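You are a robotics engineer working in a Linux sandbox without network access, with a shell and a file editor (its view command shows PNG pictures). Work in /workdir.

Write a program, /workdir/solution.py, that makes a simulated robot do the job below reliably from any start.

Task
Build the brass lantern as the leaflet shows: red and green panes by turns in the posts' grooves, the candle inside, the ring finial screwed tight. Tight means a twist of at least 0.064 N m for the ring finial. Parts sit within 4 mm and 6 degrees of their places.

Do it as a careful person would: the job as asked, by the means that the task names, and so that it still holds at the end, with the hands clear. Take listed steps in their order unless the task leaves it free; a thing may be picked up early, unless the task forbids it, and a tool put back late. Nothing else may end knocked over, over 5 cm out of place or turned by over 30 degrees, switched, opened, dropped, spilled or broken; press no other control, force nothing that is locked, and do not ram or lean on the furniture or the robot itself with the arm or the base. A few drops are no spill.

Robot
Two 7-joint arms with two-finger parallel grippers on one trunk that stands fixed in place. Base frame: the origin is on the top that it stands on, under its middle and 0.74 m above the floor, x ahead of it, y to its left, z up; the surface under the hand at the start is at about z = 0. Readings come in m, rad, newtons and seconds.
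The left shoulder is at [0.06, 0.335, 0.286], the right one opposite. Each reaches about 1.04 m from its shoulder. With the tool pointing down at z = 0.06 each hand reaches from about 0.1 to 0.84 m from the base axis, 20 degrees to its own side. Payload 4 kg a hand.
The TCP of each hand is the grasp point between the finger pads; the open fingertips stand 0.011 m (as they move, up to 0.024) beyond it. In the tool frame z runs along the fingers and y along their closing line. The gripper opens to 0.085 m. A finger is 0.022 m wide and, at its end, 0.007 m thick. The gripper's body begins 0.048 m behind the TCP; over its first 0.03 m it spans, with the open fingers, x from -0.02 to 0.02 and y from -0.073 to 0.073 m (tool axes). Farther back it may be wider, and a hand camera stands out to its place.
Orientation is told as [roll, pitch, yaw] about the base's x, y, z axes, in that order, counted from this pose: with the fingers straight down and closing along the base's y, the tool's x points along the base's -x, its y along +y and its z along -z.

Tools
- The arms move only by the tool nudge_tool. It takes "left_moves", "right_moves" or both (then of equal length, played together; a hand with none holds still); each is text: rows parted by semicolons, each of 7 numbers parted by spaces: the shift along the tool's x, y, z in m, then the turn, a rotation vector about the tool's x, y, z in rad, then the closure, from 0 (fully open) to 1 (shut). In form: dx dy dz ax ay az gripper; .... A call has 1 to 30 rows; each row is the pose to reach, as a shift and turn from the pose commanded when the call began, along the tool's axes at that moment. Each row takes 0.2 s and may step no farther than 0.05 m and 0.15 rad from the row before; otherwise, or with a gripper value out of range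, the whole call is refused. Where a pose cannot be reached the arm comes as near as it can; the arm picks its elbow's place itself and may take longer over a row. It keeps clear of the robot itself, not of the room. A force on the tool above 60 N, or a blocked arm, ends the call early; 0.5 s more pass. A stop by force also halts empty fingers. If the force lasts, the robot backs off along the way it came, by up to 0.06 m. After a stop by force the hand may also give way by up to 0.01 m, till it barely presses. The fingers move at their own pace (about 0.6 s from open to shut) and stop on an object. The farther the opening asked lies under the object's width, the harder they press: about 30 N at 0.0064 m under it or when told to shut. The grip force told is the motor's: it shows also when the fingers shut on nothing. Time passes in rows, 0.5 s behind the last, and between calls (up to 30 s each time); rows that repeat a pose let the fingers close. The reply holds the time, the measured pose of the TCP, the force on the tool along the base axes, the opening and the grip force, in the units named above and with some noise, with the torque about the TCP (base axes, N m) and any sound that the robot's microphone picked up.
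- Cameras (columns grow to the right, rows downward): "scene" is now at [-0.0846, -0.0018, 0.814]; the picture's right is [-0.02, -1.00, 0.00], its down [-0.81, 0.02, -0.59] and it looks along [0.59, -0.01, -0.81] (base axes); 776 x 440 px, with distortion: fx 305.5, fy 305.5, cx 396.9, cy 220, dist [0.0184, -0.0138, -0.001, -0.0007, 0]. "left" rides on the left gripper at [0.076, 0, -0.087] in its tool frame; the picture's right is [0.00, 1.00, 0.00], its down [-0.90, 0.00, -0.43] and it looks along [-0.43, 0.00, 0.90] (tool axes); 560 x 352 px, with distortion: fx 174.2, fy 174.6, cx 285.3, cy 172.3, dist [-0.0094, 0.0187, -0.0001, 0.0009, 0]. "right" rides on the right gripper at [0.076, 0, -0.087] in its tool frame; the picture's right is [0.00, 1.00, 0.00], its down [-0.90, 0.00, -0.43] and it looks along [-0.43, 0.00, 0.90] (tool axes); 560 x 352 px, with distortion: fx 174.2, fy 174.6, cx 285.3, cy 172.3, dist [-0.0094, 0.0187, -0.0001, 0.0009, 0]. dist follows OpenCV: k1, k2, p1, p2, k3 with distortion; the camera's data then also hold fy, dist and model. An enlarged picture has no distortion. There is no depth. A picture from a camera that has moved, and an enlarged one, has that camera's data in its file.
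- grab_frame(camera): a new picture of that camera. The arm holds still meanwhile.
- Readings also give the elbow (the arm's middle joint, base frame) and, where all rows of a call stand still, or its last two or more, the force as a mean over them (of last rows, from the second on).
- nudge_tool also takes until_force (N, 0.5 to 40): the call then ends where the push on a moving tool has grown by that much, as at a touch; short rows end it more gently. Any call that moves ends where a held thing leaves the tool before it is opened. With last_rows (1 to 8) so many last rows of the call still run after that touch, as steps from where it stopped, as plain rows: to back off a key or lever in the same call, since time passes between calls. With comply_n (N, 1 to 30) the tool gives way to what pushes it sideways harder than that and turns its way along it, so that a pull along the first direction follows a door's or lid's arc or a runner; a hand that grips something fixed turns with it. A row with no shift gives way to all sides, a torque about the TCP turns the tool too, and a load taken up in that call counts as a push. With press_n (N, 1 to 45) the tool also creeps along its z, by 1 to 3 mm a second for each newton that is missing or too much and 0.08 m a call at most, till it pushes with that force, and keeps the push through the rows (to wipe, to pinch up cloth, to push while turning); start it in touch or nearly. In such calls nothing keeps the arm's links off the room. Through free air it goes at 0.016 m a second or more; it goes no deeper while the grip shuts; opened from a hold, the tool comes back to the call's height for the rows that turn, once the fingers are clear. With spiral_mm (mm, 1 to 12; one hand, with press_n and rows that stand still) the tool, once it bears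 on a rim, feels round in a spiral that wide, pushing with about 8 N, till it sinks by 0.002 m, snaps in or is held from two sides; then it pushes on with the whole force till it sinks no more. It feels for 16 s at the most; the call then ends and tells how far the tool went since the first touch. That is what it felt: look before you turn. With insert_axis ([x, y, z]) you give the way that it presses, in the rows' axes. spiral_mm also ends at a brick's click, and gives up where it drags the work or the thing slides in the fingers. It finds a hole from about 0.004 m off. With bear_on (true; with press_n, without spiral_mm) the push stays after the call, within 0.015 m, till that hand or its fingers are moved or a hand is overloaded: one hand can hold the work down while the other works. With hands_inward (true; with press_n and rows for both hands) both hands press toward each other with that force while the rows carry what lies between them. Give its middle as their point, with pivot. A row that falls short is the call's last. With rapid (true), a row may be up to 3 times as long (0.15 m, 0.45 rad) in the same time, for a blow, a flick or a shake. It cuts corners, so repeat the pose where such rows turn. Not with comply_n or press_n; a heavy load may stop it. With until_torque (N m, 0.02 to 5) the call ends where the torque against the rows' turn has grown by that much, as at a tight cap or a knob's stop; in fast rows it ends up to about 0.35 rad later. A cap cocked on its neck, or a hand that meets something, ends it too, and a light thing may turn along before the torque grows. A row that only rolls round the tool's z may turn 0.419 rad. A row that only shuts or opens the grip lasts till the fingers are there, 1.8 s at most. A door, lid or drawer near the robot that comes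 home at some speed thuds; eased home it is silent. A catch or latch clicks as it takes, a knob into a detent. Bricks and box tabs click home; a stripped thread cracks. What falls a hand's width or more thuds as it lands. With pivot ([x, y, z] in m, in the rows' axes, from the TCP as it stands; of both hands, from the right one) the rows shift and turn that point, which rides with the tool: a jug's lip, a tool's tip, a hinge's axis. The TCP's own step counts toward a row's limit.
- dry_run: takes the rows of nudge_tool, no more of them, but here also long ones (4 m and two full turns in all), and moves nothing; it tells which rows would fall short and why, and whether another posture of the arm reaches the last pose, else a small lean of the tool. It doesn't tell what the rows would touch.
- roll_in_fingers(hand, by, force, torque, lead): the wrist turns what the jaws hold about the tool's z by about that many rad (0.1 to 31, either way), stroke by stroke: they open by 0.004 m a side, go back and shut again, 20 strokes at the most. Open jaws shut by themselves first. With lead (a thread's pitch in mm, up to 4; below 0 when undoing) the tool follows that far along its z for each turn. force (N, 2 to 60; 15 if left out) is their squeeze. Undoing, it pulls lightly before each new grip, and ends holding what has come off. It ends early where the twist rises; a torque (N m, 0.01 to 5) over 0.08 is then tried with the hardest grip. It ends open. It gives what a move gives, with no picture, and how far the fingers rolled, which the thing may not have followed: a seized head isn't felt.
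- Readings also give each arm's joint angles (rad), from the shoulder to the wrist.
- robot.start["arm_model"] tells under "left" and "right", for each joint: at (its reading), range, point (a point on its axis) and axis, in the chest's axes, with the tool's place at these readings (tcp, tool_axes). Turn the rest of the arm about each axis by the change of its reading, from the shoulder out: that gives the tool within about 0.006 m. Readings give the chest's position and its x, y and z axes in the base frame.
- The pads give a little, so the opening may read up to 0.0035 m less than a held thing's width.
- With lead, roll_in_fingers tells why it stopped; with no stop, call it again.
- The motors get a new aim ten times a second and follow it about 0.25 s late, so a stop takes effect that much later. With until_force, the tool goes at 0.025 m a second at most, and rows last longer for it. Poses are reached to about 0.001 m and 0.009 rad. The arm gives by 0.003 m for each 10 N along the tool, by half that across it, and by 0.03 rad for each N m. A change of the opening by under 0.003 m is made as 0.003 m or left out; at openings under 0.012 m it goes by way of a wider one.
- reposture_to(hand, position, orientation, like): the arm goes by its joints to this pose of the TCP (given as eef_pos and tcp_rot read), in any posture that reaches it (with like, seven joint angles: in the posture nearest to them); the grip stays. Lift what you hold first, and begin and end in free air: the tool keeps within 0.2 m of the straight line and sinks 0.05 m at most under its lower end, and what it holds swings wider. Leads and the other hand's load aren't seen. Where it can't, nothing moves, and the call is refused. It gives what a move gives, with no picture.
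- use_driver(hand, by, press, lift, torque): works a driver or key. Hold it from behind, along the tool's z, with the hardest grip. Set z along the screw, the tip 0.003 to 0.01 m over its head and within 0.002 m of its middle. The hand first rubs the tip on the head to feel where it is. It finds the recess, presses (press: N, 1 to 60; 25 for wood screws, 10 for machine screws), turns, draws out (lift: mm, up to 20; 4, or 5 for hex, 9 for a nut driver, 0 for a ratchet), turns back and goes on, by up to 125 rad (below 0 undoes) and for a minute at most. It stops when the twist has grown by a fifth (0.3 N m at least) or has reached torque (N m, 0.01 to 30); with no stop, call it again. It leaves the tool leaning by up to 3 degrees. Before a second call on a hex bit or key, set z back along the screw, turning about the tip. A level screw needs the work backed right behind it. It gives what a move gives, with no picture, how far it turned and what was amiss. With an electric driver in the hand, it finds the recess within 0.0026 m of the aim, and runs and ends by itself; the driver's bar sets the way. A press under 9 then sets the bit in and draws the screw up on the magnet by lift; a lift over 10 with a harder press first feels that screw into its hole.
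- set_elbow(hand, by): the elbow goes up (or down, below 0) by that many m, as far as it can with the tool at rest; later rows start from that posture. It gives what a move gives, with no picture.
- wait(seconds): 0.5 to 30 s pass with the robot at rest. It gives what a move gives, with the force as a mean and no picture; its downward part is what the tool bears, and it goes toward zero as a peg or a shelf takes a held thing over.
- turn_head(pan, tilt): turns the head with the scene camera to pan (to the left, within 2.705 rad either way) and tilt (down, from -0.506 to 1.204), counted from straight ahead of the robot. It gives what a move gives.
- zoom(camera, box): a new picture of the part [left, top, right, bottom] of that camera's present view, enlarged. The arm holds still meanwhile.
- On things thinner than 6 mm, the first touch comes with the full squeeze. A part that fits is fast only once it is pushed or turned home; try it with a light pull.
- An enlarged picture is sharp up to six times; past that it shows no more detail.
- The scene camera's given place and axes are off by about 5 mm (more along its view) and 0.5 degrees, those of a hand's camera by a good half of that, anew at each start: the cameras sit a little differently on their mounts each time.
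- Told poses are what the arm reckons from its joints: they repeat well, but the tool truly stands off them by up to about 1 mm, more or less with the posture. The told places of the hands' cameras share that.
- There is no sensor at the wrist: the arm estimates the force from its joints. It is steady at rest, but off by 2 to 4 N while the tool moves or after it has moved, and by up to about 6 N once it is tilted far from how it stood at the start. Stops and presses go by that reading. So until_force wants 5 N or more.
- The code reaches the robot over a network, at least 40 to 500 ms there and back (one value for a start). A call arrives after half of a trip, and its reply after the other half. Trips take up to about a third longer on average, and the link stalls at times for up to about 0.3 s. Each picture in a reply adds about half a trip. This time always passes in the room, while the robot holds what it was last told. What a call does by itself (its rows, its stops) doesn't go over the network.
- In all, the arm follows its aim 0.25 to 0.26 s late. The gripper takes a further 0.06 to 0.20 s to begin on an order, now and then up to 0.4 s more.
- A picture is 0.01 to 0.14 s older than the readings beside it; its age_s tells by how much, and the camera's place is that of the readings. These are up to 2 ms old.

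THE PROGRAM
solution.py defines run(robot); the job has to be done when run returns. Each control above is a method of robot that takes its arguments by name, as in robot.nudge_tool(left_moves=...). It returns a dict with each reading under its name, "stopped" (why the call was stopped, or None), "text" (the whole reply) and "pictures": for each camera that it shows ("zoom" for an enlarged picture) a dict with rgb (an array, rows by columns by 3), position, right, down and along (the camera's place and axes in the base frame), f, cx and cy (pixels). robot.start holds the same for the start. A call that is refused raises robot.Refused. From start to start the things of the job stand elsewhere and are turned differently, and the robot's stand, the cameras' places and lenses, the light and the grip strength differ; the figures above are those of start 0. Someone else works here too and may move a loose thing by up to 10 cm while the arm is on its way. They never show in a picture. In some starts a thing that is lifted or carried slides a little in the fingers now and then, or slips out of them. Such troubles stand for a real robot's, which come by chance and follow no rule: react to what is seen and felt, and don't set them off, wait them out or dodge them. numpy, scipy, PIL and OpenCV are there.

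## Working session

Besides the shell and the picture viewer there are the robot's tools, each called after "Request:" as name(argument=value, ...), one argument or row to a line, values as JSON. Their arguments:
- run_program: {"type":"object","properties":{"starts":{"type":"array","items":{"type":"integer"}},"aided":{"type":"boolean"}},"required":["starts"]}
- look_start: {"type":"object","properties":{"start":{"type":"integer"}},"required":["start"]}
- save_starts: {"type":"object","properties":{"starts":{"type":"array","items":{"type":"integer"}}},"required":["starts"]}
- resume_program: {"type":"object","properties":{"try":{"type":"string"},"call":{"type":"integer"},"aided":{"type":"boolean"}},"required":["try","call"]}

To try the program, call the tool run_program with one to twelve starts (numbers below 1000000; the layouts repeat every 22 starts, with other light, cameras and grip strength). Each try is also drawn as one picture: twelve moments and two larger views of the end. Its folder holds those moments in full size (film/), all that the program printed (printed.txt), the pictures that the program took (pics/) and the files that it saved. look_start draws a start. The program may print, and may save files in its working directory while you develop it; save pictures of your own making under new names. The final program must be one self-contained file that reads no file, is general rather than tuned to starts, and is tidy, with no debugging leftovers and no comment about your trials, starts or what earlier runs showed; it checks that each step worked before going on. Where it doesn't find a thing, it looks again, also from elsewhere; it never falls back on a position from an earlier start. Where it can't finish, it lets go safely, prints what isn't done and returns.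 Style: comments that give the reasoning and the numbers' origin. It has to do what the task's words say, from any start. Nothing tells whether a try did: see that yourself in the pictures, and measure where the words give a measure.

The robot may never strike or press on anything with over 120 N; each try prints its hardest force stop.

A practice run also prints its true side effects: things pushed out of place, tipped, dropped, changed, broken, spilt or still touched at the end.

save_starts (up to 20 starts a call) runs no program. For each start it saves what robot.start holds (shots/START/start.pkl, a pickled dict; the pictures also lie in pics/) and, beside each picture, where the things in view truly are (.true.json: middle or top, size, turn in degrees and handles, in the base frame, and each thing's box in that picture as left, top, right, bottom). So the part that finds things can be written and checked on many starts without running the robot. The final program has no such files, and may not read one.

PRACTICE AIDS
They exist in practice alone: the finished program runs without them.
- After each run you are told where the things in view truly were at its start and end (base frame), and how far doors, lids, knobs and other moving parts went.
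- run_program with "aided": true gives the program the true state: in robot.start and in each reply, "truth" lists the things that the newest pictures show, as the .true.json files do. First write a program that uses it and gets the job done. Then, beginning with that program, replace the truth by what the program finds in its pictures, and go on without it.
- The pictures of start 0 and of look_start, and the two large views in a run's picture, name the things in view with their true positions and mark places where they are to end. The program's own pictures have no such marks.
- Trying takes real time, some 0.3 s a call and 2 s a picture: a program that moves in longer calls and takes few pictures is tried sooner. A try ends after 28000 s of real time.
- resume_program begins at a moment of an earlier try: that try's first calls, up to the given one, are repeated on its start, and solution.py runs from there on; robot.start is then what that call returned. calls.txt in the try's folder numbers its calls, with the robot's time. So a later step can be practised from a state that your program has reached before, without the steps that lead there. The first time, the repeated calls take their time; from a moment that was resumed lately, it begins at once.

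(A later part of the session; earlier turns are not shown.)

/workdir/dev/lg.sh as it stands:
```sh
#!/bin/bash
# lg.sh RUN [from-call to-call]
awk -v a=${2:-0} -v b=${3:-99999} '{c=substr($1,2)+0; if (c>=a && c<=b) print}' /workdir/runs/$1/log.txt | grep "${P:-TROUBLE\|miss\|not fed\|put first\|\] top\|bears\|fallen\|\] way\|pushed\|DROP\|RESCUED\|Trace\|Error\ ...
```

Request:
run_program(
  starts=[132,135,136,137,139,144,145,146,147,149,150,151],
)

```text
start 132: the program ran to its end; ended at 1037 s after 408 calls; force stops 0; side effects: none; picture: runs/035_start132/film.png
truly, at the start (base frame, m): lantern base middle [0.514, 0.006, 0.013], turned 30.0 degrees; grooved post middle [0.45, -0.26, 0.067], turned 0.0 degrees; grooved post middle [0.45, -0.207, 0.067], turned 0.0 degrees; grooved post middle [0.45, -0.154, 0.067], turned 0.0 degrees; grooved post middle [0.506, -0.26, 0.067], turned 0.0 degrees; grooved post middle [0.506, -0.207, 0.067], turned 0.0 degrees; grooved post middle [0.506, -0.154, 0.067], turned 0.0 degrees; red pane middle [0.61, 0.181, 0.058], turned 85.0 degrees; green pane middle [0.54, 0.187, 0.058], turned 85.0 degrees; red pane middle [0.575, 0.184, 0.058], turned 85.0 degrees; green pane middle [0.471, 0.193, 0.058], turned 85.0 degrees; red pane middle [0.436, 0.196, 0.058], turned 85.0 degrees; green pane middle [0.506, 0.19, 0.058], turned 85.0 degrees; candle cup middle [0.553, -0.425, 0.014], turned 164.0 degrees; lantern candle middle [0.629, -0.242, 0.039], turned 143.0 degrees; lantern crown middle [0.427, 0.352, 0.021], turned -157.0 degrees
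truly, at the end (base frame, m): lantern base middle [0.512, -0.002, 0.013], turned 30.0 degrees; grooved post middle [0.564, 0.028, 0.072], turned 30.0 degrees; grooved post middle [0.512, 0.058, 0.071], turned 89.0 degrees; grooved post middle [0.564, -0.032, 0.072], turned -31.0 degrees; grooved post middle [0.46, 0.028, 0.071], turned 150.0 degrees; grooved post middle [0.511, -0.062, 0.071], turned -91.0 degrees; grooved post middle [0.46, -0.031, 0.071], turned -151.0 degrees; red pane middle [0.458, -0.002, 0.076], turned 89.0 degrees; green pane middle [0.565, -0.002, 0.076], turned 90.0 degrees; red pane middle [0.538, 0.044, 0.076], turned 149.0 degrees; green pane middle [0.485, 0.045, 0.076], turned 29.0 degrees; red pane middle [0.538, -0.048, 0.076], turned 30.0 degrees; green pane middle [0.485, -0.048, 0.076], turned 149.0 degrees; candle cup middle [0.512, -0.003, 0.026], turned -167.0 degrees; lantern candle middle [0.512, -0.003, 0.049], turned 173.0 degrees; lantern crown middle [0.512, -0.002, 0.134], turned -152.0 degrees
Trouble: the red pane does not go into its seat.
The lantern is built, and its finial is tight.

start 135: the program ran to its end; ended at 812 s after 334 calls; force stops 0; side effects: none; picture: runs/035_start135/film.png
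truly, at the start (base frame, m): lantern base middle [0.453, -0.001, 0.013], turned 2.0 degrees; grooved post middle [0.451, -0.26, 0.067], turned 0.0 degrees; grooved post middle [0.451, -0.207, 0.067], turned 0.0 degrees; grooved post middle [0.45, -0.154, 0.067], turned 0.0 degrees; grooved post middle [0.507, -0.26, 0.067], turned 0.0 degrees; grooved post middle [0.507, -0.207, 0.067], turned 0.0 degrees; grooved post middle [0.506, -0.154, 0.067], turned 0.0 degrees; red pane middle [0.62, 0.201, 0.058], turned 91.0 degrees; green pane middle [0.55, 0.201, 0.058], turned 91.0 degrees; red pane middle [0.585, 0.201, 0.058], turned 91.0 degrees; green pane middle [0.48, 0.2, 0.058], turned 91.0 degrees; red pane middle [0.445, 0.2, 0.058], turned 91.0 degrees; green pane middle [0.515, 0.2, 0.058], turned 91.0 degrees; candle cup middle [0.677, -0.401, 0.014], turned -135.0 degrees; lantern candle middle [0.626, -0.302, 0.039], turned -27.0 degrees; lantern crown middle [0.591, 0.383, 0.021], turned 43.0 degrees
truly, at the end (base frame, m): lantern base middle [0.453, -0.001, 0.013], turned 2.0 degrees; grooved post middle [0.481, 0.051, 0.071], turned 61.0 degrees; grooved post middle [0.513, 0.001, 0.071], turned 1.0 degrees; grooved post middle [0.421, 0.049, 0.071], turned 121.0 degrees; grooved post middle [0.484, -0.052, 0.071], turned -59.0 degrees; grooved post middle [0.393, -0.003, 0.071], turned -179.0 degrees; grooved post middle [0.424, -0.054, 0.071], turned -119.0 degrees; red pane middle [0.406, 0.024, 0.076], turned 61.0 degrees; green pane middle [0.5, -0.026, 0.076], turned 61.0 degrees; red pane middle [0.454, -0.054, 0.076], turned -179.0 degrees; green pane middle [0.451, 0.052, 0.076], turned -178.0 degrees; red pane middle [0.498, 0.027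, 0.076], turned 121.0 degrees; green pane middle [0.407, -0.029, 0.076], turned 121.0 degrees; candle cup middle [0.453, 0.0, 0.026], turned -117.0 degrees; lantern candle middle [0.453, 0.0, 0.049], turned -25.0 degrees; lantern crown middle [0.453, -0.001, 0.134], turned 0.0 degrees
The lantern is built, and its finial is tight.

start 136: the program ran to its end; ended at 893 s after 346 calls; force stops 0; side effects: none; picture: runs/035_start136/film.png
truly, at the start (base frame, m): lantern base middle [0.502, 0.061, 0.013], turned -71.0 degrees; grooved post middle [0.451, -0.21, 0.067], turned 0.0 degrees; grooved post middle [0.45, -0.157, 0.067], turned 0.0 degrees; grooved post middle [0.45, -0.104, 0.067], turned 0.0 degrees; grooved post middle [0.507, -0.21, 0.067], turned 0.0 degrees; grooved post middle [0.506, -0.157, 0.067], turned 0.0 degrees; grooved post middle [0.506, -0.104, 0.067], turned 0.0 degrees; red pane middle [0.617, 0.24, 0.058], turned 90.0 degrees; green pane middle [0.547, 0.24, 0.058], turned 90.0 degrees; red pane middle [0.582, 0.24, 0.058], turned 90.0 degrees; green pane middle [0.477, 0.24, 0.058], turned 90.0 degrees; red pane middle [0.442, 0.24, 0.058], turned 90.0 degrees; green pane middle [0.512, 0.24, 0.058], turned 90.0 degrees; candle cup middle [0.679, -0.307, 0.014], turned 76.0 degrees; lantern candle middle [0.604, -0.221, 0.039], turned 37.0 degrees; lantern crown middle [0.57, 0.423, 0.022], turned 41.0 degrees
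truly, at the end (base frame, m): lantern base middle [0.502, 0.061, 0.013], turned -71.0 degrees; grooved post middle [0.542, 0.106, 0.071], turned 48.0 degrees; grooved post middle [0.561, 0.05, 0.071], turned -12.0 degrees; grooved post middle [0.483, 0.118, 0.071], turned 108.0 degrees; grooved post middle [0.522, 0.004, 0.071], turned -72.0 degrees; grooved post middle [0.443, 0.072, 0.071], turned 169.0 degrees; grooved post middle [0.463, 0.015, 0.071], turned -132.0 degrees; red pane middle [0.452, 0.043, 0.076], turned 109.0 degrees; green pane middle [0.553, 0.078, 0.076], turned 108.0 degrees; red pane middle [0.542, 0.026, 0.076], turned 49.0 degrees; green pane middle [0.462, 0.096, 0.076], turned 49.0 degrees; red pane middle [0.512, 0.113, 0.076], turned 168.0 degrees; green pane middle [0.492, 0.009, 0.076], turned 169.0 degrees; candle cup middle [0.503, 0.061, 0.026], turned 95.0 degrees; lantern candle middle [0.503, 0.061, 0.049], turned 56.0 degrees; lantern crown middle [0.502, 0.06, 0.134], turned 48.0 degrees
Trouble: the red pane is not where it was seen.
The lantern is built, and its finial is tight.

start 137: the program ran to its end; ended at 899 s after 356 calls; force stops 0; side effects: none; picture: runs/035_start137/film.png
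truly, at the start (base frame, m): lantern base middle [0.525, -0.027, 0.013], turned 30.0 degrees; grooved post middle [0.451, -0.31, 0.067], turned 0.0 degrees; grooved post middle [0.451, -0.257, 0.067], turned 0.0 degrees; grooved post middle [0.451, -0.204, 0.067], turned 0.0 degrees; grooved post middle [0.507, -0.31, 0.067], turned 0.0 degrees; grooved post middle [0.507, -0.257, 0.067], turned 0.0 degrees; grooved post middle [0.507, -0.204, 0.067], turned 0.0 degrees; red pane middle [0.613, 0.136, 0.058], turned 86.0 degrees; green pane middle [0.543, 0.141, 0.058], turned 86.0 degrees; red pane middle [0.578, 0.139, 0.058], turned 86.0 degrees; green pane middle [0.473, 0.145, 0.058], turned 86.0 degrees; red pane middle [0.438, 0.147, 0.058], turned 86.0 degrees; green pane middle [0.508, 0.143, 0.058], turned 86.0 degrees; candle cup middle [0.651, -0.378, 0.019], turned -81.0 degrees; lantern candle middle [0.68, -0.299, 0.01], turned 90.0 degrees; lantern crown middle [0.45, 0.325, 0.02], turned -172.0 degrees
truly, at the end (base frame, m): lantern base middle [0.525, -0.027, 0.013], turned 29.0 degrees; grooved post middle [0.577, 0.002, 0.071], turned 29.0 degrees; grooved post middle [0.525, 0.033, 0.071], turned 89.0 degrees; grooved post middle [0.576, -0.058, 0.071], turned -31.0 degrees; grooved post middle [0.473, 0.003, 0.071], turned 149.0 degrees; grooved post middle [0.524, -0.087, 0.071], turned -91.0 degrees; grooved post middle [0.472, -0.056, 0.071], turned -151.0 degrees; red pane middle [0.551, -0.073, 0.076], turned 30.0 degrees; green pane middle [0.578, -0.028, 0.076], turned 89.0 degrees; red pane middle [0.471, -0.027, 0.076], turned 89.0 degrees; green pane middle [0.498, 0.019, 0.076], turned 29.0 degrees; red pane middle [0.551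, 0.019, 0.076], turned 150.0 degrees; green pane middle [0.497, -0.073, 0.076], turned 149.0 degrees; candle cup middle [0.525, -0.027, 0.026], turned -50.0 degrees; lantern candle middle [0.526, -0.027, 0.049], turned -73.0 degrees; lantern crown middle [0.525, -0.027, 0.134], turned -153.0 degrees
The lantern is built, and its finial is tight.

start 139: the program ran to its end; ended at 1119 s after 437 calls; force stops 0; side effects: none; picture: runs/035_start139/film.png
truly, at the start (base frame, m): lantern base middle [0.48, 0.001, 0.013], turned -142.0 degrees; grooved post middle [0.451, -0.26, 0.067], turned 0.0 degrees; grooved post middle [0.451, -0.207, 0.067], turned 0.0 degrees; grooved post middle [0.45, -0.154, 0.067], turned 0.0 degrees; grooved post middle [0.507, -0.26, 0.067], turned 0.0 degrees; grooved post middle [0.507, -0.207, 0.067], turned 0.0 degrees; grooved post middle [0.506, -0.154, 0.067], turned 0.0 degrees; red pane middle [0.617, 0.19, 0.058], turned 90.0 degrees; green pane middle [0.547, 0.19, 0.058], turned 90.0 degrees; red pane middle [0.582, 0.19, 0.058], turned 90.0 degrees; green pane middle [0.477, 0.19, 0.058], turned 90.0 degrees; red pane middle [0.442, 0.19, 0.058], turned 90.0 degrees; green pane middle [0.512, 0.19, 0.058], turned 90.0 degrees; candle cup middle [0.506, -0.424, 0.014], turned 150.0 degrees; lantern candle middle [0.652, -0.289, 0.031], turned 1.0 degrees; lantern crown middle [0.603, 0.32, 0.022], turned -97.0 degrees
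truly, at the end (base frame, m): lantern base middle [0.48, 0.001, 0.013], turned -142.0 degrees; grooved post middle [0.528, 0.037, 0.071], turned 38.0 degrees; grooved post middle [0.472, 0.06, 0.071], turned 98.0 degrees; grooved post middle [0.536, -0.022, 0.071], turned -22.0 degrees; grooved post middle [0.425, 0.023, 0.071], turned 159.0 degrees; grooved post middle [0.488, -0.059, 0.071], turned -81.0 degrees; grooved post middle [0.433, -0.036, 0.071], turned -142.0 degrees; red pane middle [0.427, -0.006, 0.076], turned 96.0 degrees; green pane middle [0.509, 0.265, 0.017], turned 41.0 degrees; red pane middle [0.514, -0.04, 0.076], turned 38.0 degrees; green pane middle [0.448, 0.043, 0.076], turned 36.0 degrees; red pane middle [0.501, 0.05, 0.076], turned 158.0 degrees; green pane middle [0.459, -0.048, 0.076], turned 157.0 degrees; candle cup middle [0.481, 0.0, 0.026], turned -154.0 degrees; lantern candle middle [0.481, 0.0, 0.049], turned 39.0 degrees; lantern crown middle [0.593, 0.314, 0.022], turned -97.0 degrees
Trouble: the finial is not where it was seen.
Trouble: the green pane slipped out of the fingers.
Trouble: the fingers met something on their way to the green pane.
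Trouble: the fingers met something on their way to the green pane.
Trouble: the fingers met something on their way to the green pane.
Trouble: the fingers met something on their way to the green pane.
Trouble: the fingers met something on their way to the green pane.
Trouble: the fingers met something on their way to the green pane.
Trouble: the fingers met something on their way to the green pane.
Trouble: the fingers met something on their way to the green pane.
Trouble: the fingers met something on their way to the green pane.
Not done. Not in place: 1 x green pane, 1 x crown, 1 x roof, 1 x finial.

start 144: the program ran to its end; ended at 960 s after 388 calls; force stops 0; side effects: none; picture: runs/035_start144/film.png
truly, at the start (base frame, m): lantern base middle [0.483, 0.014, 0.013], turned -137.0 degrees; grooved post middle [0.401, -0.26, 0.067], turned 0.0 degrees; grooved post middle [0.401, -0.207, 0.067], turned 0.0 degrees; grooved post middle [0.4, -0.154, 0.067], turned 0.0 degrees; grooved post middle [0.457, -0.26, 0.067], turned 0.0 degrees; grooved post middle [0.457, -0.207, 0.067], turned 0.0 degrees; grooved post middle [0.456, -0.154, 0.067], turned 0.0 degrees; red pane middle [0.564, 0.191, 0.058], turned 92.0 degrees; green pane middle [0.494, 0.189, 0.058], turned 92.0 degrees; red pane middle [0.529, 0.19, 0.058], turned 92.0 degrees; green pane middle [0.424, 0.187, 0.058], turned 92.0 degrees; red pane middle [0.389, 0.186, 0.058], turned 92.0 degrees; green pane middle [0.459, 0.188, 0.058], turned 92.0 degrees; candle cup middle [0.574, -0.425, 0.014], turned -177.0 degrees; lantern candle middle [0.545, -0.28, 0.039], turned 90.0 degrees; lantern crown middle [0.469, 0.402, 0.022], turned -91.0 degrees
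truly, at the end (base frame, m): lantern base middle [0.482, 0.008, 0.013], turned -138.0 degrees; grooved post middle [0.526, 0.049, 0.071], turned 42.0 degrees; grooved post middle [0.539, -0.01, 0.071], turned -19.0 degrees; grooved post middle [0.438, -0.032, 0.071], turned -138.0 degrees; grooved post middle [0.469, 0.067, 0.071], turned 101.0 degrees; grooved post middle [0.494, -0.05, 0.071], turned -78.0 degrees; grooved post middle [0.425, 0.027, 0.071], turned 161.0 degrees; red pane middle [0.517, -0.031, 0.076], turned 42.0 degrees; green pane middle [0.466, -0.043, 0.076], turned 162.0 degrees; red pane middle [0.43, -0.003, 0.076], turned 102.0 degrees; green pane middle [0.446, 0.048, 0.076], turned 41.0 degrees; red pane middle [0.497, 0.059, 0.076], turned 161.0 degrees; green pane middle [0.534, 0.02, 0.076], turned -78.0 degrees; candle cup middle [0.482, 0.009, 0.026], turned -132.0 degrees; lantern candle middle [0.482, 0.009, 0.049], turned 103.0 degrees; lantern crown middle [0.481, 0.008, 0.134], turned -80.0 degrees
Trouble: the post is not where it was seen.
Trouble: the green pane slipped out of the fingers.
Trouble: the roof is not where it was seen.
The lantern is built, and its finial is tight.

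start 145: the program ran to its end; ended at 869 s after 349 calls; force stops 0; side effects: none; picture: runs/035_start145/film.png
truly, at the start (base frame, m): lantern base middle [0.566, 0.012, 0.013], turned 147.0 degrees; grooved post middle [0.449, -0.274, 0.067], turned 0.0 degrees; grooved post middle [0.449, -0.221, 0.067], turned 0.0 degrees; grooved post middle [0.449, -0.168, 0.067], turned 0.0 degrees; grooved post middle [0.505, -0.274, 0.067], turned 0.0 degrees; grooved post middle [0.505, -0.221, 0.067], turned 0.0 degrees; grooved post middle [0.505, -0.168, 0.067], turned 0.0 degrees; red pane middle [0.62, 0.226, 0.058], turned 87.0 degrees; green pane middle [0.55, 0.229, 0.058], turned 87.0 degrees; red pane middle [0.585, 0.227, 0.058], turned 87.0 degrees; green pane middle [0.48, 0.233, 0.058], turned 87.0 degrees; red pane middle [0.445, 0.235, 0.058], turned 87.0 degrees; green pane middle [0.515, 0.231, 0.058], turned 87.0 degrees; candle cup middle [0.549, -0.389, 0.022], turned -139.0 degrees; lantern candle middle [0.564, -0.289, 0.039], turned -31.0 degrees; lantern crown middle [0.495, 0.359, 0.022], turned -21.0 degrees
truly, at the end (base frame, m): lantern base middle [0.566, 0.012, 0.013], turned 147.0 degrees; grooved post middle [0.619, 0.039, 0.071], turned 26.0 degrees; grooved post middle [0.57, 0.072, 0.071], turned 86.0 degrees; grooved post middle [0.616, -0.021, 0.071], turned -34.0 degrees; grooved post middle [0.516, 0.044, 0.071], turned 146.0 degrees; grooved post middle [0.562, -0.048, 0.071], turned -94.0 degrees; grooved post middle [0.512, -0.015, 0.071], turned -154.0 degrees; red pane middle [0.513, 0.015, 0.076], turned 87.0 degrees; green pane middle [0.619, 0.009, 0.076], turned 87.0 degrees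; red pane middle [0.59, -0.036, 0.076], turned 27.0 degrees; green pane middle [0.542, 0.059, 0.076], turned 28.0 degrees; red pane middle [0.595, 0.057, 0.076], turned 146.0 degrees; green pane middle [0.537, -0.033, 0.076], turned 146.0 degrees; lantern candle middle [0.566, 0.013, 0.049], turned -5.0 degrees; lantern crown middle [0.566, 0.012, 0.134], turned -35.0 degrees; lantern dome middle [0.566, 0.012, 0.175], turned -93.0 degrees
The lantern is built, and its finial is tight.

start 146: the program ran to its end; ended at 838 s after 326 calls; force stops 0; side effects: none; picture: runs/035_start146/film.png
truly, at the start (base frame, m): lantern base middle [0.578, 0.02, 0.013], turned -43.0 degrees; grooved post middle [0.451, -0.26, 0.067], turned 0.0 degrees; grooved post middle [0.451, -0.207, 0.067], turned 0.0 degrees; grooved post middle [0.45, -0.154, 0.067], turned 0.0 degrees; grooved post middle [0.507, -0.26, 0.067], turned 0.0 degrees; grooved post middle [0.507, -0.207, 0.067], turned 0.0 degrees; grooved post middle [0.506, -0.154, 0.067], turned 0.0 degrees; red pane middle [0.617, 0.19, 0.058], turned 90.0 degrees; green pane middle [0.547, 0.19, 0.058], turned 90.0 degrees; red pane middle [0.582, 0.19, 0.058], turned 90.0 degrees; green pane middle [0.477, 0.19, 0.058], turned 90.0 degrees; red pane middle [0.442, 0.19, 0.058], turned 90.0 degrees; green pane middle [0.512, 0.19, 0.058], turned 90.0 degrees; candle cup middle [0.661, -0.388, 0.014], turned -14.0 degrees; lantern candle middle [0.618, -0.281, 0.039], turned 161.0 degrees; lantern crown middle [0.455, 0.353, 0.022], turned -145.0 degrees
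truly, at the end (base frame, m): lantern base middle [0.578, 0.02, 0.013], turned -43.0 degrees; grooved post middle [0.635, 0.037, 0.071], turned 16.0 degrees; grooved post middle [0.592, 0.079, 0.071], turned 76.0 degrees; grooved post middle [0.621, -0.02, 0.071], turned -44.0 degrees; grooved post middle [0.534, 0.061, 0.071], turned 137.0 degrees; grooved post middle [0.564, -0.038, 0.071], turned -104.0 degrees; grooved post middle [0.521, 0.003, 0.071], turned -164.0 degrees; red pane middle [0.592, -0.031, 0.076], turned -164.0 degrees; green pane middle [0.63, 0.008, 0.076], turned 76.0 degrees; red pane middle [0.526, 0.032, 0.076], turned 76.0 degrees; green pane middle [0.563, 0.071, 0.076], turned -164.0 degrees; red pane middle [0.614, 0.059, 0.076], turned 136.0 degrees; green pane middle [0.541, -0.018, 0.076], turned 136.0 degrees; candle cup middle [0.579, 0.02, 0.026], turned 1.0 degrees; lantern candle middle [0.579, 0.019, 0.049], turned 177.0 degrees; lantern crown middle [0.578, 0.02, 0.134], turned -165.0 degrees
The lantern is built, and its finial is tight.

start 147: the program ran to its end; ended at 893 s after 372 calls; force stops 0; side effects: none; picture: runs/035_start147/film.png
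truly, at the start (base frame, m): lantern base middle [0.477, 0.053, 0.013], turned 89.0 degrees; grooved post middle [0.451, -0.21, 0.067], turned 0.0 degrees; grooved post middle [0.45, -0.157, 0.067], turned 0.0 degrees; grooved post middle [0.45, -0.104, 0.067], turned 0.0 degrees; grooved post middle [0.507, -0.21, 0.067], turned 0.0 degrees; grooved post middle [0.506, -0.157, 0.067], turned 0.0 degrees; grooved post middle [0.506, -0.104, 0.067], turned 0.0 degrees; red pane middle [0.611, 0.249, 0.058], turned 85.0 degrees; green pane middle [0.541, 0.255, 0.058], turned 85.0 degrees; red pane middle [0.576, 0.252, 0.058], turned 85.0 degrees; green pane middle [0.471, 0.261, 0.058], turned 85.0 degrees; red pane middle [0.436, 0.264, 0.058], turned 85.0 degrees; green pane middle [0.506, 0.258, 0.058], turned 85.0 degrees; candle cup middle [0.673, -0.369, 0.014], turned -17.0 degrees; lantern candle middle [0.653, -0.238, 0.031], turned -151.0 degrees; lantern crown middle [0.554, 0.404, 0.022], turned 112.0 degrees
truly, at the end (base frame, m): lantern base middle [0.477, 0.053, 0.013], turned 89.0 degrees; grooved post middle [0.529, 0.081, 0.071], turned 28.0 degrees; grooved post middle [0.478, 0.112, 0.071], turned 88.0 degrees; grooved post middle [0.528, 0.021, 0.071], turned -32.0 degrees; grooved post middle [0.426, 0.084, 0.071], turned 148.0 degrees; grooved post middle [0.424, 0.024, 0.071], turned -152.0 degrees; grooved post middle [0.475, -0.007, 0.071], turned -92.0 degrees; red pane middle [0.503, 0.006, 0.076], turned 28.0 degrees; green pane middle [0.53, 0.052, 0.076], turned 88.0 degrees; red pane middle [0.423, 0.054, 0.076], turned 88.0 degrees; green pane middle [0.451, 0.099, 0.076], turned 28.0 degrees; red pane middle [0.504,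 0.098, 0.076], turned 149.0 degrees; green pane middle [0.449, 0.007, 0.076], turned 149.0 degrees; candle cup middle [0.477, 0.052, 0.026], turned 13.0 degrees; lantern candle middle [0.477, 0.052, 0.049], turned -121.0 degrees; lantern crown middle [0.477, 0.053, 0.134], turned 87.0 degrees
Trouble: the post slipped out of the fingers.
The lantern is built, and its finial is tight.

start 149: the program ran to its end; ended at 950 s after 350 calls; force stops 0; side effects: none; picture: runs/035_start149/film.png
truly, at the start (base frame, m): lantern base middle [0.49, -0.096, 0.013], turned -122.0 degrees; grooved post middle [0.45, -0.36, 0.067], turned 0.0 degrees; grooved post middle [0.45, -0.307, 0.067], turned 0.0 degrees; grooved post middle [0.45, -0.254, 0.067], turned 0.0 degrees; grooved post middle [0.506, -0.36, 0.067], turned 0.0 degrees; grooved post middle [0.506, -0.307, 0.067], turned 0.0 degrees; grooved post middle [0.506, -0.254, 0.067], turned 0.0 degrees; red pane middle [0.614, 0.096, 0.058], turned 86.0 degrees; green pane middle [0.544, 0.1, 0.058], turned 86.0 degrees; red pane middle [0.579, 0.098, 0.058], turned 86.0 degrees; green pane middle [0.474, 0.104, 0.058], turned 86.0 degrees; red pane middle [0.439, 0.107, 0.058], turned 86.0 degrees; green pane middle [0.509, 0.102, 0.058], turned 86.0 degrees; candle cup middle [0.438, -0.505, 0.018], turned -49.0 degrees; lantern candle middle [0.621, -0.39, 0.039], turned 111.0 degrees; lantern crown middle [0.553, 0.323, 0.021], turned 69.0 degrees
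truly, at the end (base frame, m): lantern base middle [0.49, -0.096, 0.013], turned -122.0 degrees; grooved post middle [0.549, -0.098, 0.071], turned -2.0 degrees; grooved post middle [0.462, -0.043, 0.071], turned 117.0 degrees; grooved post middle [0.518, -0.149, 0.071], turned -62.0 degrees; grooved post middle [0.43, -0.093, 0.071], turned 177.0 degrees; grooved post middle [0.458, -0.146, 0.071], turned -122.0 degrees; red pane middle [0.488, -0.149, 0.076], turned -2.0 degrees; green pane middle [0.535, -0.124, 0.076], turned 57.0 degrees; red pane middle [0.445, -0.068, 0.076], turned 57.0 degrees; green pane middle [0.492, -0.043, 0.076], turned 177.0 degrees; red pane middle [0.537, -0.071, 0.076], turned 117.0 degrees; green pane middle [0.442, -0.12, 0.076], turned 117.0 degrees; lantern candle middle [0.489, -0.096, 0.049], turned 139.0 degrees; lantern crown middle [0.49, -0.096, 0.134], turned -4.0 degrees; lantern dome middle [0.49, -0.096, 0.175], turned -62.0 degrees; ring finial middle [0.49, -0.096, 0.236], turned 179.0 degrees
Trouble: the red pane is not where it was seen.
The lantern is built, and its finial is tight.

start 150: the program ran to its end; ended at 985 s after 372 calls; force stops 0; side effects: none; picture: runs/035_start150/film.png
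truly, at the start (base frame, m): lantern base middle [0.558, 0.011, 0.013], turned -68.0 degrees; grooved post middle [0.451, -0.26, 0.067], turned 0.0 degrees; grooved post middle [0.451, -0.207, 0.067], turned 0.0 degrees; grooved post middle [0.45, -0.154, 0.067], turned 0.0 degrees; grooved post middle [0.507, -0.26, 0.067], turned 0.0 degrees; grooved post middle [0.507, -0.207, 0.067], turned 0.0 degrees; grooved post middle [0.506, -0.154, 0.067], turned 0.0 degrees; red pane middle [0.612, 0.186, 0.058], turned 87.0 degrees; green pane middle [0.542, 0.189, 0.058], turned 87.0 degrees; red pane middle [0.577, 0.188, 0.058], turned 87.0 degrees; green pane middle [0.472, 0.192, 0.058], turned 87.0 degrees; red pane middle [0.437, 0.194, 0.058], turned 87.0 degrees; green pane middle [0.507, 0.191, 0.058], turned 87.0 degrees; candle cup middle [0.68, -0.378, 0.014], turned -150.0 degrees; lantern candle middle [0.678, -0.29, 0.011], turned 90.0 degrees; lantern crown middle [0.593, 0.373, 0.021], turned 16.0 degrees
truly, at the end (base frame, m): lantern base middle [0.558, 0.011, 0.013], turned -68.0 degrees; grooved post middle [0.594, 0.058, 0.071], turned 52.0 degrees; grooved post middle [0.617, 0.003, 0.071], turned -9.0 degrees; grooved post middle [0.535, 0.066, 0.071], turned 111.0 degrees; grooved post middle [0.58, -0.045, 0.071], turned -69.0 degrees; grooved post middle [0.499, 0.019, 0.071], turned 172.0 degrees; grooved post middle [0.521, -0.036, 0.071], turned -128.0 degrees; red pane middle [0.6, -0.022, 0.076], turned 52.0 degrees; green pane middle [0.607, 0.031, 0.076], turned 111.0 degrees; red pane middle [0.509, -0.009, 0.076], turned 112.0 degrees; green pane middle [0.516, 0.044, 0.076], turned 52.0 degrees; red pane middle [0.564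, 0.064, 0.076], turned 171.0 degrees; green pane middle [0.551, -0.042, 0.076], turned 172.0 degrees; candle cup middle [0.558, 0.011, 0.026], turned -127.0 degrees; lantern candle middle [0.559, 0.011, 0.049], turned 11.0 degrees; lantern crown middle [0.558, 0.011, 0.134], turned -10.0 degrees
Trouble: the candle is not where it was seen.
The lantern is built, and its finial is tight.

start 151: the program ran to its end; ended at 1042 s after 432 calls; force stops 0; side effects: none; picture: runs/035_start151/film.png
truly, at the start (base frame, m): lantern base middle [0.416, 0.052, 0.013], turned 39.0 degrees; grooved post middle [0.401, -0.21, 0.067], turned 0.0 degrees; grooved post middle [0.4, -0.157, 0.067], turned 0.0 degrees; grooved post middle [0.4, -0.104, 0.067], turned 0.0 degrees; grooved post middle [0.457, -0.21, 0.067], turned 0.0 degrees; grooved post middle [0.456, -0.157, 0.067], turned 0.0 degrees; grooved post middle [0.456, -0.104, 0.067], turned 0.0 degrees; red pane middle [0.572, 0.266, 0.058], turned 89.0 degrees; green pane middle [0.502, 0.267, 0.058], turned 89.0 degrees; red pane middle [0.537, 0.266, 0.058], turned 89.0 degrees; green pane middle [0.432, 0.268, 0.058], turned 89.0 degrees; red pane middle [0.397, 0.269, 0.058], turned 89.0 degrees; green pane middle [0.467, 0.267, 0.058], turned 89.0 degrees; candle cup middle [0.639, -0.359, 0.014], turned 131.0 degrees; lantern candle middle [0.566, -0.237, 0.039], turned 92.0 degrees; lantern crown middle [0.452, 0.417, 0.022], turned 89.0 degrees
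truly, at the end (base frame, m): lantern base middle [0.416, 0.052, 0.013], turned 39.0 degrees; grooved post middle [0.462, 0.09, 0.071], turned 39.0 degrees; grooved post middle [0.406, 0.111, 0.071], turned 99.0 degrees; grooved post middle [0.472, 0.031, 0.071], turned -21.0 degrees; grooved post middle [0.369, 0.014, 0.071], turned -141.0 degrees; grooved post middle [0.36, 0.073, 0.071], turned 159.0 degrees; grooved post middle [0.426, -0.007, 0.071], turned -81.0 degrees; red pane middle [0.45, 0.011, 0.076], turned 40.0 degrees; green pane middle [0.469, 0.061, 0.076], turned -81.0 degrees; red pane middle [0.363, 0.043, 0.076], turned 99.0 degrees; green pane middle [0.381, 0.093, 0.076], turned 39.0 degrees; red pane middle [0.435, 0.102, 0.076], turned 159.0 degrees; green pane middle [0.397, 0.002, 0.076], turned 159.0 degrees; candle cup middle [0.415, 0.052, 0.026], turned 166.0 degrees; lantern candle middle [0.416, 0.051, 0.049], turned 102.0 degrees; lantern crown middle [0.415, 0.052, 0.134], turned 98.0 degrees
Trouble: the post slipped out of the fingers.
Trouble: the green pane slipped out of the fingers.
Trouble: the green pane slipped out of the fingers.
Trouble: the crown slipped out of the fingers.
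The lantern is built, and its finial is tight.
```

```bash
cd /workdir; grep -n TROUBLE runs/035_start139/log.txt | cut -c1-120 | head -4; P='TROUBLE\|fallen\|way\|sorted\|nudge.*stopped\|gripped' W=215 dev/lg.sh 035_start139 255 330
```

```text
54:[51 100] TROUBLE the finial is not where it was seen
366:[277 531] TROUBLE the green pane slipped out of the fingers
400:[299 603] TROUBLE the fingers met something on their way to the green pane
416:[316 667] TROUBLE the fingers met something on their way to the green pane
[262 500] gripped 0.0031 [579.9 189.5 113.2] y-90.4 t179.4
[265 508]    . nudge l [ 0.5232 -0.0336  0.2352] F [-2.6, 0.7, 0.8] M [-0.09, -0.48, 0.02] w 0.0031 q7 1.59 stopped in row 23 (left hand): the force on the tool changed by as much as was asked; the  
[268 521]    . nudge l [ 0.5142 -0.0407  0.1311] F [-3.3, 1.1, 0.9] M [-0.26, -0.4, 0.04] w 0.0031 q7 1.524 stopped in row 28 (left hand): the force on the tool changed by as much as was asked; the  
[276 530] gripped 0.0031 [545.4 189.3 112.8] y-90.1 t179.3
[277 531]    . nudge l [0.546  0.1908 0.2374] F [-2.8, 0.4, -0.6] M [-0.11, -0.37, 0.01] w 0.0 q7 1.138 stopped in row 4 (left hand): the held thing left the tool; the commanded pose is now the  
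[277 531] TROUBLE the green pane slipped out of the fingers
[289 549] sorted green pane 0.93 mid [515.2 268.9  14.2] [-0.54  0.84 -0.01]
[295 588] fallen green pane 0.68 mid [515.3 268.2  16.6] [-0.54  0.84 -0.  ] [-0.81 -0.51  0.29]
[295 588] way 5.99 0.05 [534.2 247.   31.4] y-57.6 t162.9 held [22.   0.  15.5] y90.0 t90.0 end [475.7 -65.6 255. ] y131.8 t90.0 True
[299 603]    . nudge l [0.5405 0.2501 0.0499] F [-1.5, 0.0, 0.7] M [-0.04, -0.13, 0.14] w 0.0585 q7 0.911 stopped in row 7 (left hand): the force on the tool changed by as much as was asked; the c 
[299 603] TROUBLE the fingers met something on their way to the green pane
[306 615] sorted green pane 0.92 mid [515.4 268.2  15.1] [ 0.54 -0.84  0.  ]
[312 654] fallen green pane 0.77 mid [515.3 268.1  16.5] [ 0.54 -0.84  0.  ] [ 0.81  0.51 -0.3 ]
[312 654] way 6.16 0.05 [531.9 250.3  30.9] y-53.0 t157.2 held [21.3  0.  21.2] y-90.0 t105.0 end [475.5 -66.1 259. ] y68.4 t105.0 True
[316 667]    . nudge l [0.5357 0.26   0.0519] F [-4.5, 0.6, 0.4] M [-0.22, -0.55, 0.51] w 0.0585 q7 1.044 stopped in row 6 (left hand): the force on the tool changed by as much as was asked; the c 
[316 667] TROUBLE the fingers met something on their way to the green pane
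[323 679] sorted green pane 0.92 mid [515.4 268.3  15.2] [ 0.54 -0.84  0.01]
[329 718] fallen green pane 0.77 mid [515.2 268.1  16.7] [ 0.54 -0.84  0.  ] [ 0.81  0.51 -0.3 ]
[329 718] way 6.19 0.05 [504.1 294.2  31.4] y122.5 t162.7 held [22.   0.  15.5] y90.0 t90.0 end [475.7 -65.6 255. ] y131.8 t90.0 True
```

```bash
cd /workdir; P='TROUBLE\|miss\|not in\|touched\|put \|pushed\|see base\|gripped' W=150 dev/lg.sh 035_start132 160 260
```

```text
[165 326] gripped 0.0157 [ 506.7 -206.9  125.1] y90.0 t179.2
[167 331] see base 0.62 top [ 0.3 -0.2  0. ] [ 0. -0. -0.]
[169 336] put post [ 0.1 -0.3 -0.4]
[177 347] gripped 0.0157 [ 505.7 -154.8  125.5] y89.8 t179.6
[179 353] see base 0.57 top [0.2 0.  0.1] [ 0.  -0.  -0.1]
[181 358] put post [-0.1  0.2 -0.7]
[190 374] gripped 0.0032 [435.3 195.4 113.3] y-95.4 t179.7
[193 384] touched -0.4 0.7 [  0.1  -0.1 105.3]
[195 389] miss 0.0 [  1.3  -1.2 108.2] 11.1
[197 393] miss 0.0008 [  0.2  -0.5 107.5] 9.0
[199 398] miss -0.0008 [  0.3  -1.3 107.7] 9.2
[199 398] not in [  0.3   1.3 107.7]
[202 405] touched 0.0 0.68 [  0.   -0.1 105.2]
[204 410] miss 0.0 [  0.   -0.9 107. ] 7.5
[206 416] miss 0.0016 [  1.    1.5 104.6] 1.5
[208 420] miss -0.0016 [ -2.9  -2.1 108.7] 12.0
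[208 420] not in [  3.6   0.4 108.7]
[211 427] touched -0.2 0.68 [  0.1  -0.2 105.2]
[213 432] miss 0.0 [  0.2  -0.5 106.5] 6.2
[215 438] miss 0.0024000000000000002 [  0.7   1.3 101.3] 0.5
[217 443] miss -0.0024000000000000002 [  1.4  -2.2 106.6] 6.5
[217 443] not in [ -0.1   2.6 106.6]
[220 450] touched -0.1 0.67 [ -0.1  -0.2 105.6]
[222 457] miss 0.0 [  0.1  -0.8 103.7] 0.2
[224 463] miss 0.0008 [ -0.1   0.2 104.7] 2.7
[226 468] miss -0.0008 [  1.3  -0.8 106. ] 6.2
[226 468] not in [ -0.8   1.3 106. ]
[229 474] touched 0.4 0.72 [  0.1  -0.2 105.6]
[231 480] miss 0.0 [ -0.1   0.2 107.5] 10.2
[233 484] miss 0.0016 [ -0.5   0.4 107.4] 9.1
[235 489] miss -0.0016 [  1.2  -3.  106. ] 6.5
[235 489] not in [  0.4   3.2 106. ]
[235 489] TROUBLE the red pane does not go into its seat
[242 504] see base 0.39 top [-6.1 -5.8  0. ] [-0.  -0.  -0.4]
[255 557] gripped 0.0032 [574.4 182.6 113. ] y-95.1 t179.3
[258 566] touched 0.3 0.68 [ -0.   -0.  104.8]
```

```bash
cd /workdir; cat dev/sh.py | head -30; python3 dev/sh.py 035_start139 3 0.9 285-295; P='.' W=200 dev/lg.sh 035_start139 289 300;  P='TROUBLE\|way\|nudge.*stopped' W=160 dev/lg.sh 035_start139 330 440
```

```text
# montage of a run's pictures by call number:  sh.py run cols scale calls...
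import sys,pickle,cv2,numpy as np,glob
d=glob.glob(f'/workdir/runs/{sys.argv[1]}')[0]; S=pickle.load(open(d+'/shots.pkl','rb')); cols=int(sys.argv[2]); k=float(sys.argv[3])
want=[]; raw='raw' in sys.argv
for a in sys.argv[4:]:
    if a=='raw': continue
    a=a.split('-'); want+=range(int(a[0]),int(a[-1])+1)
ims=[]
for p in S:
    if want and p['call'] not in want: continue
    i=cv2.resize(p['rgb'][...,::-1],None,fx=k,fy=k,interpolation=cv2.INTER_AREA if k<1 else cv2.INTER_CUBIC)
    for j,(n,T,uv) in enumerate([] if raw else p['marks']):
        for q in (uv+.5)*k-.5: cv2.circle(i,tuple(np.round(q*16).astype(int)),6,[(255,60,0),(255,0,255),(255,255,0)][j%3],-1,cv2.LINE_AA,4)
    cv2.putText(i,str(p['call']),(3,14),0,0.5,(255,255,0),1); ims.append(i)
h=max(i.shape[0] for i in ims); w=max(i.shape[1] for i in ims)
ims=[cv2.copyMakeBorder(i,0,h-i.shape[0],0,w-i.shape[1],0) for i in ims]
while len(ims)%cols: ims.append(np.zeros_like(ims[0]))
cv2.imwrite('/workdir/view/a.png',np.vstack([np.hstack(ims[i:i+cols]) for i in range(0,len(ims),cols)]))
[289 549] sorted green pane 0.93 mid [515.2 268.9  14.2] [-0.54  0.84 -0.01]
[289 549] STATE green pane
[290 580]    . nudge l [0.4989 0.2595 0.1991] F [-1.8, 1.1, 0.0] M [-0.31, -0.36, 0.02] w 0.0853 q7 2.175  
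[292 584]    . nudge l [0.5342 0.2596 0.2002] F [-2.8, 1.4, -0.8] M [-0.33, -0.49, 0.14] w 0.0853 q7 0.344  
[294 588]    . nudge l [0.5157 0.2899 0.1997] F [-2.9, 1.0, 0.8] M [-0.03, -0.45, 0.21] w 0.0853 q7 -1.428  
[295 588] fallen green pane 0.68 mid [515.3 268.2  16.6] [-0.54  0.84 -0.  ] [-0.81 -0.51  0.29]
[295 588] way 5.99 0.05 [534.2 247.   31.4] y-57.6 t162.9 held [22.   0.  15.5] y90.0 t90.0 end [475.7 -65.6 255. ] y131.8 t90.0 True
[296 588]    T ['every row is in reach']
[297 594]    . nudge l [0.5425 0.2526 0.2006] F [-3.3, 0.9, -0.9] M [-0.17, -0.46, 0.02] w 0.0585 q7 0.766  
[298 601]    . nudge l [0.5432 0.2525 0.0597] F [-1.7, 0.0, -0.5] M [0.01, -0.37, 0.32] w 0.0585 q7 0.913  
[299 603]    . nudge l [0.5405 0.2501 0.0499] F [-1.5, 0.0, 0.7] M [-0.04, -0.13, 0.14] w 0.0585 q7 0.911 stopped in row 7 (left hand): the force on the tool changed by as much as was asked; the c 
[299 603] TROUBLE the fingers met something on their way to the green pane
[300 604]    . nudge l [0.5502 0.2569 0.0882] F [-1.5, 1.6, -1.0] M [-0.24, -0.23, 0.16] w 0.0585 q7 0.922  
[334 736]    . nudge l [0.5094 0.2984 0.0496] F [-1.7, 0.1, 1.5] M [-0.25, -0.2, 0.16] w 0.0585 q7 -1.84 stopped in row 7 (left hand): the force on the tool cha
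[334 736] TROUBLE the fingers met something on their way to the green pane
[347 787] way 3.74 0.05 [500.7 292.6  31.5] y-54.9 t162.7 held [-22.   -0.   15.5] y-90.0 t90.0 end [470.  -64.5 255. ] y-90.0 t90.0 True
[351 802]    . nudge l [0.5061 0.297  0.0497] F [-1.6, -0.4, 1.8] M [-0.03, -0.21, 0.31] w 0.0585 q7 0.939 stopped in row 7 (left hand): the force on the tool c
[351 802] TROUBLE the fingers met something on their way to the green pane
[364 853] way 3.84 0.05 [500.1 292.3  31.3] y125.5 t162.5 held [22.   0.  15.5] y-90.0 t90.0 end [475.7 -65.6 255. ] y131.8 t90.0 True
[369 872]    . nudge l [0.5068 0.2969 0.0501] F [-2.2, -0.6, 1.7] M [-0.14, -0.45, 0.26] w 0.0585 q7 -1.843 stopped in row 7 (left hand): the force on the tool 
[369 872] TROUBLE the fingers met something on their way to the green pane
[382 922] way 3.66 0.05 [495.2 289.7  31.5] y-50.4 t162.4 held [-22.   -0.   15.5] y-90.0 t90.0 end [470.  -64.5 255. ] y-90.0 t90.0 True
[385 930]    . nudge l [0.5005 0.2946 0.0504] F [-1.5, 0.1, 1.0] M [-0.02, -0.23, 0.15] w 0.0585 q7 0.923 stopped in row 6 (left hand): the force on the tool ch
[385 930] TROUBLE the fingers met something on their way to the green pane
[398 981] way 3.75 0.05 [497.5 286.6  31. ] y125.1 t157.2 held [21.3  0.  21.2] y90.0 t105.0 end [475.5 -66.1 259. ] y68.4 t105.0 True
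[402 994]    . nudge l [0.5083 0.2876 0.0521] F [-1.2, -0.9, 2.2] M [0.05, -0.14, 0.16] w 0.0581 q7 -2.054 stopped in row 6 (left hand): the force on the tool c
[402 994] TROUBLE the fingers met something on their way to the green pane
[415 1043] way 4.18 0.05 [497.7 286.5  30.7] y125.1 t157.1 held [21.3  0.  21.2] y-90.0 t105.0 end [475.5 -66.1 259. ] y68.4 t105.0 True
[418 1048]    . nudge l [0.5083 0.2877 0.0524] F [-1.2, -2.6, 1.2] M [0.13, -0.17, 0.04] w 0.0585 q7 -1.96 stopped in row 5 (left hand): the force on the tool c
[418 1048] TROUBLE the fingers met something on their way to the green pane
[431 1100] way 4.19 0.05 [530.4 246.6  31.6] y-48.8 t162.3 held [22.   0.  15.5] y90.0 t90.0 end [475.7 -65.6 255. ] y131.8 t90.0 True
[435 1114]    . nudge l [0.5357 0.251  0.0501] F [-3.0, 1.4, 2.3] M [-0.08, -0.3, 0.35] w 0.0585 q7 0.955 stopped in row 7 (left hand): the force on the tool ch
[435 1114] TROUBLE the fingers met something on their way to the green pane
```

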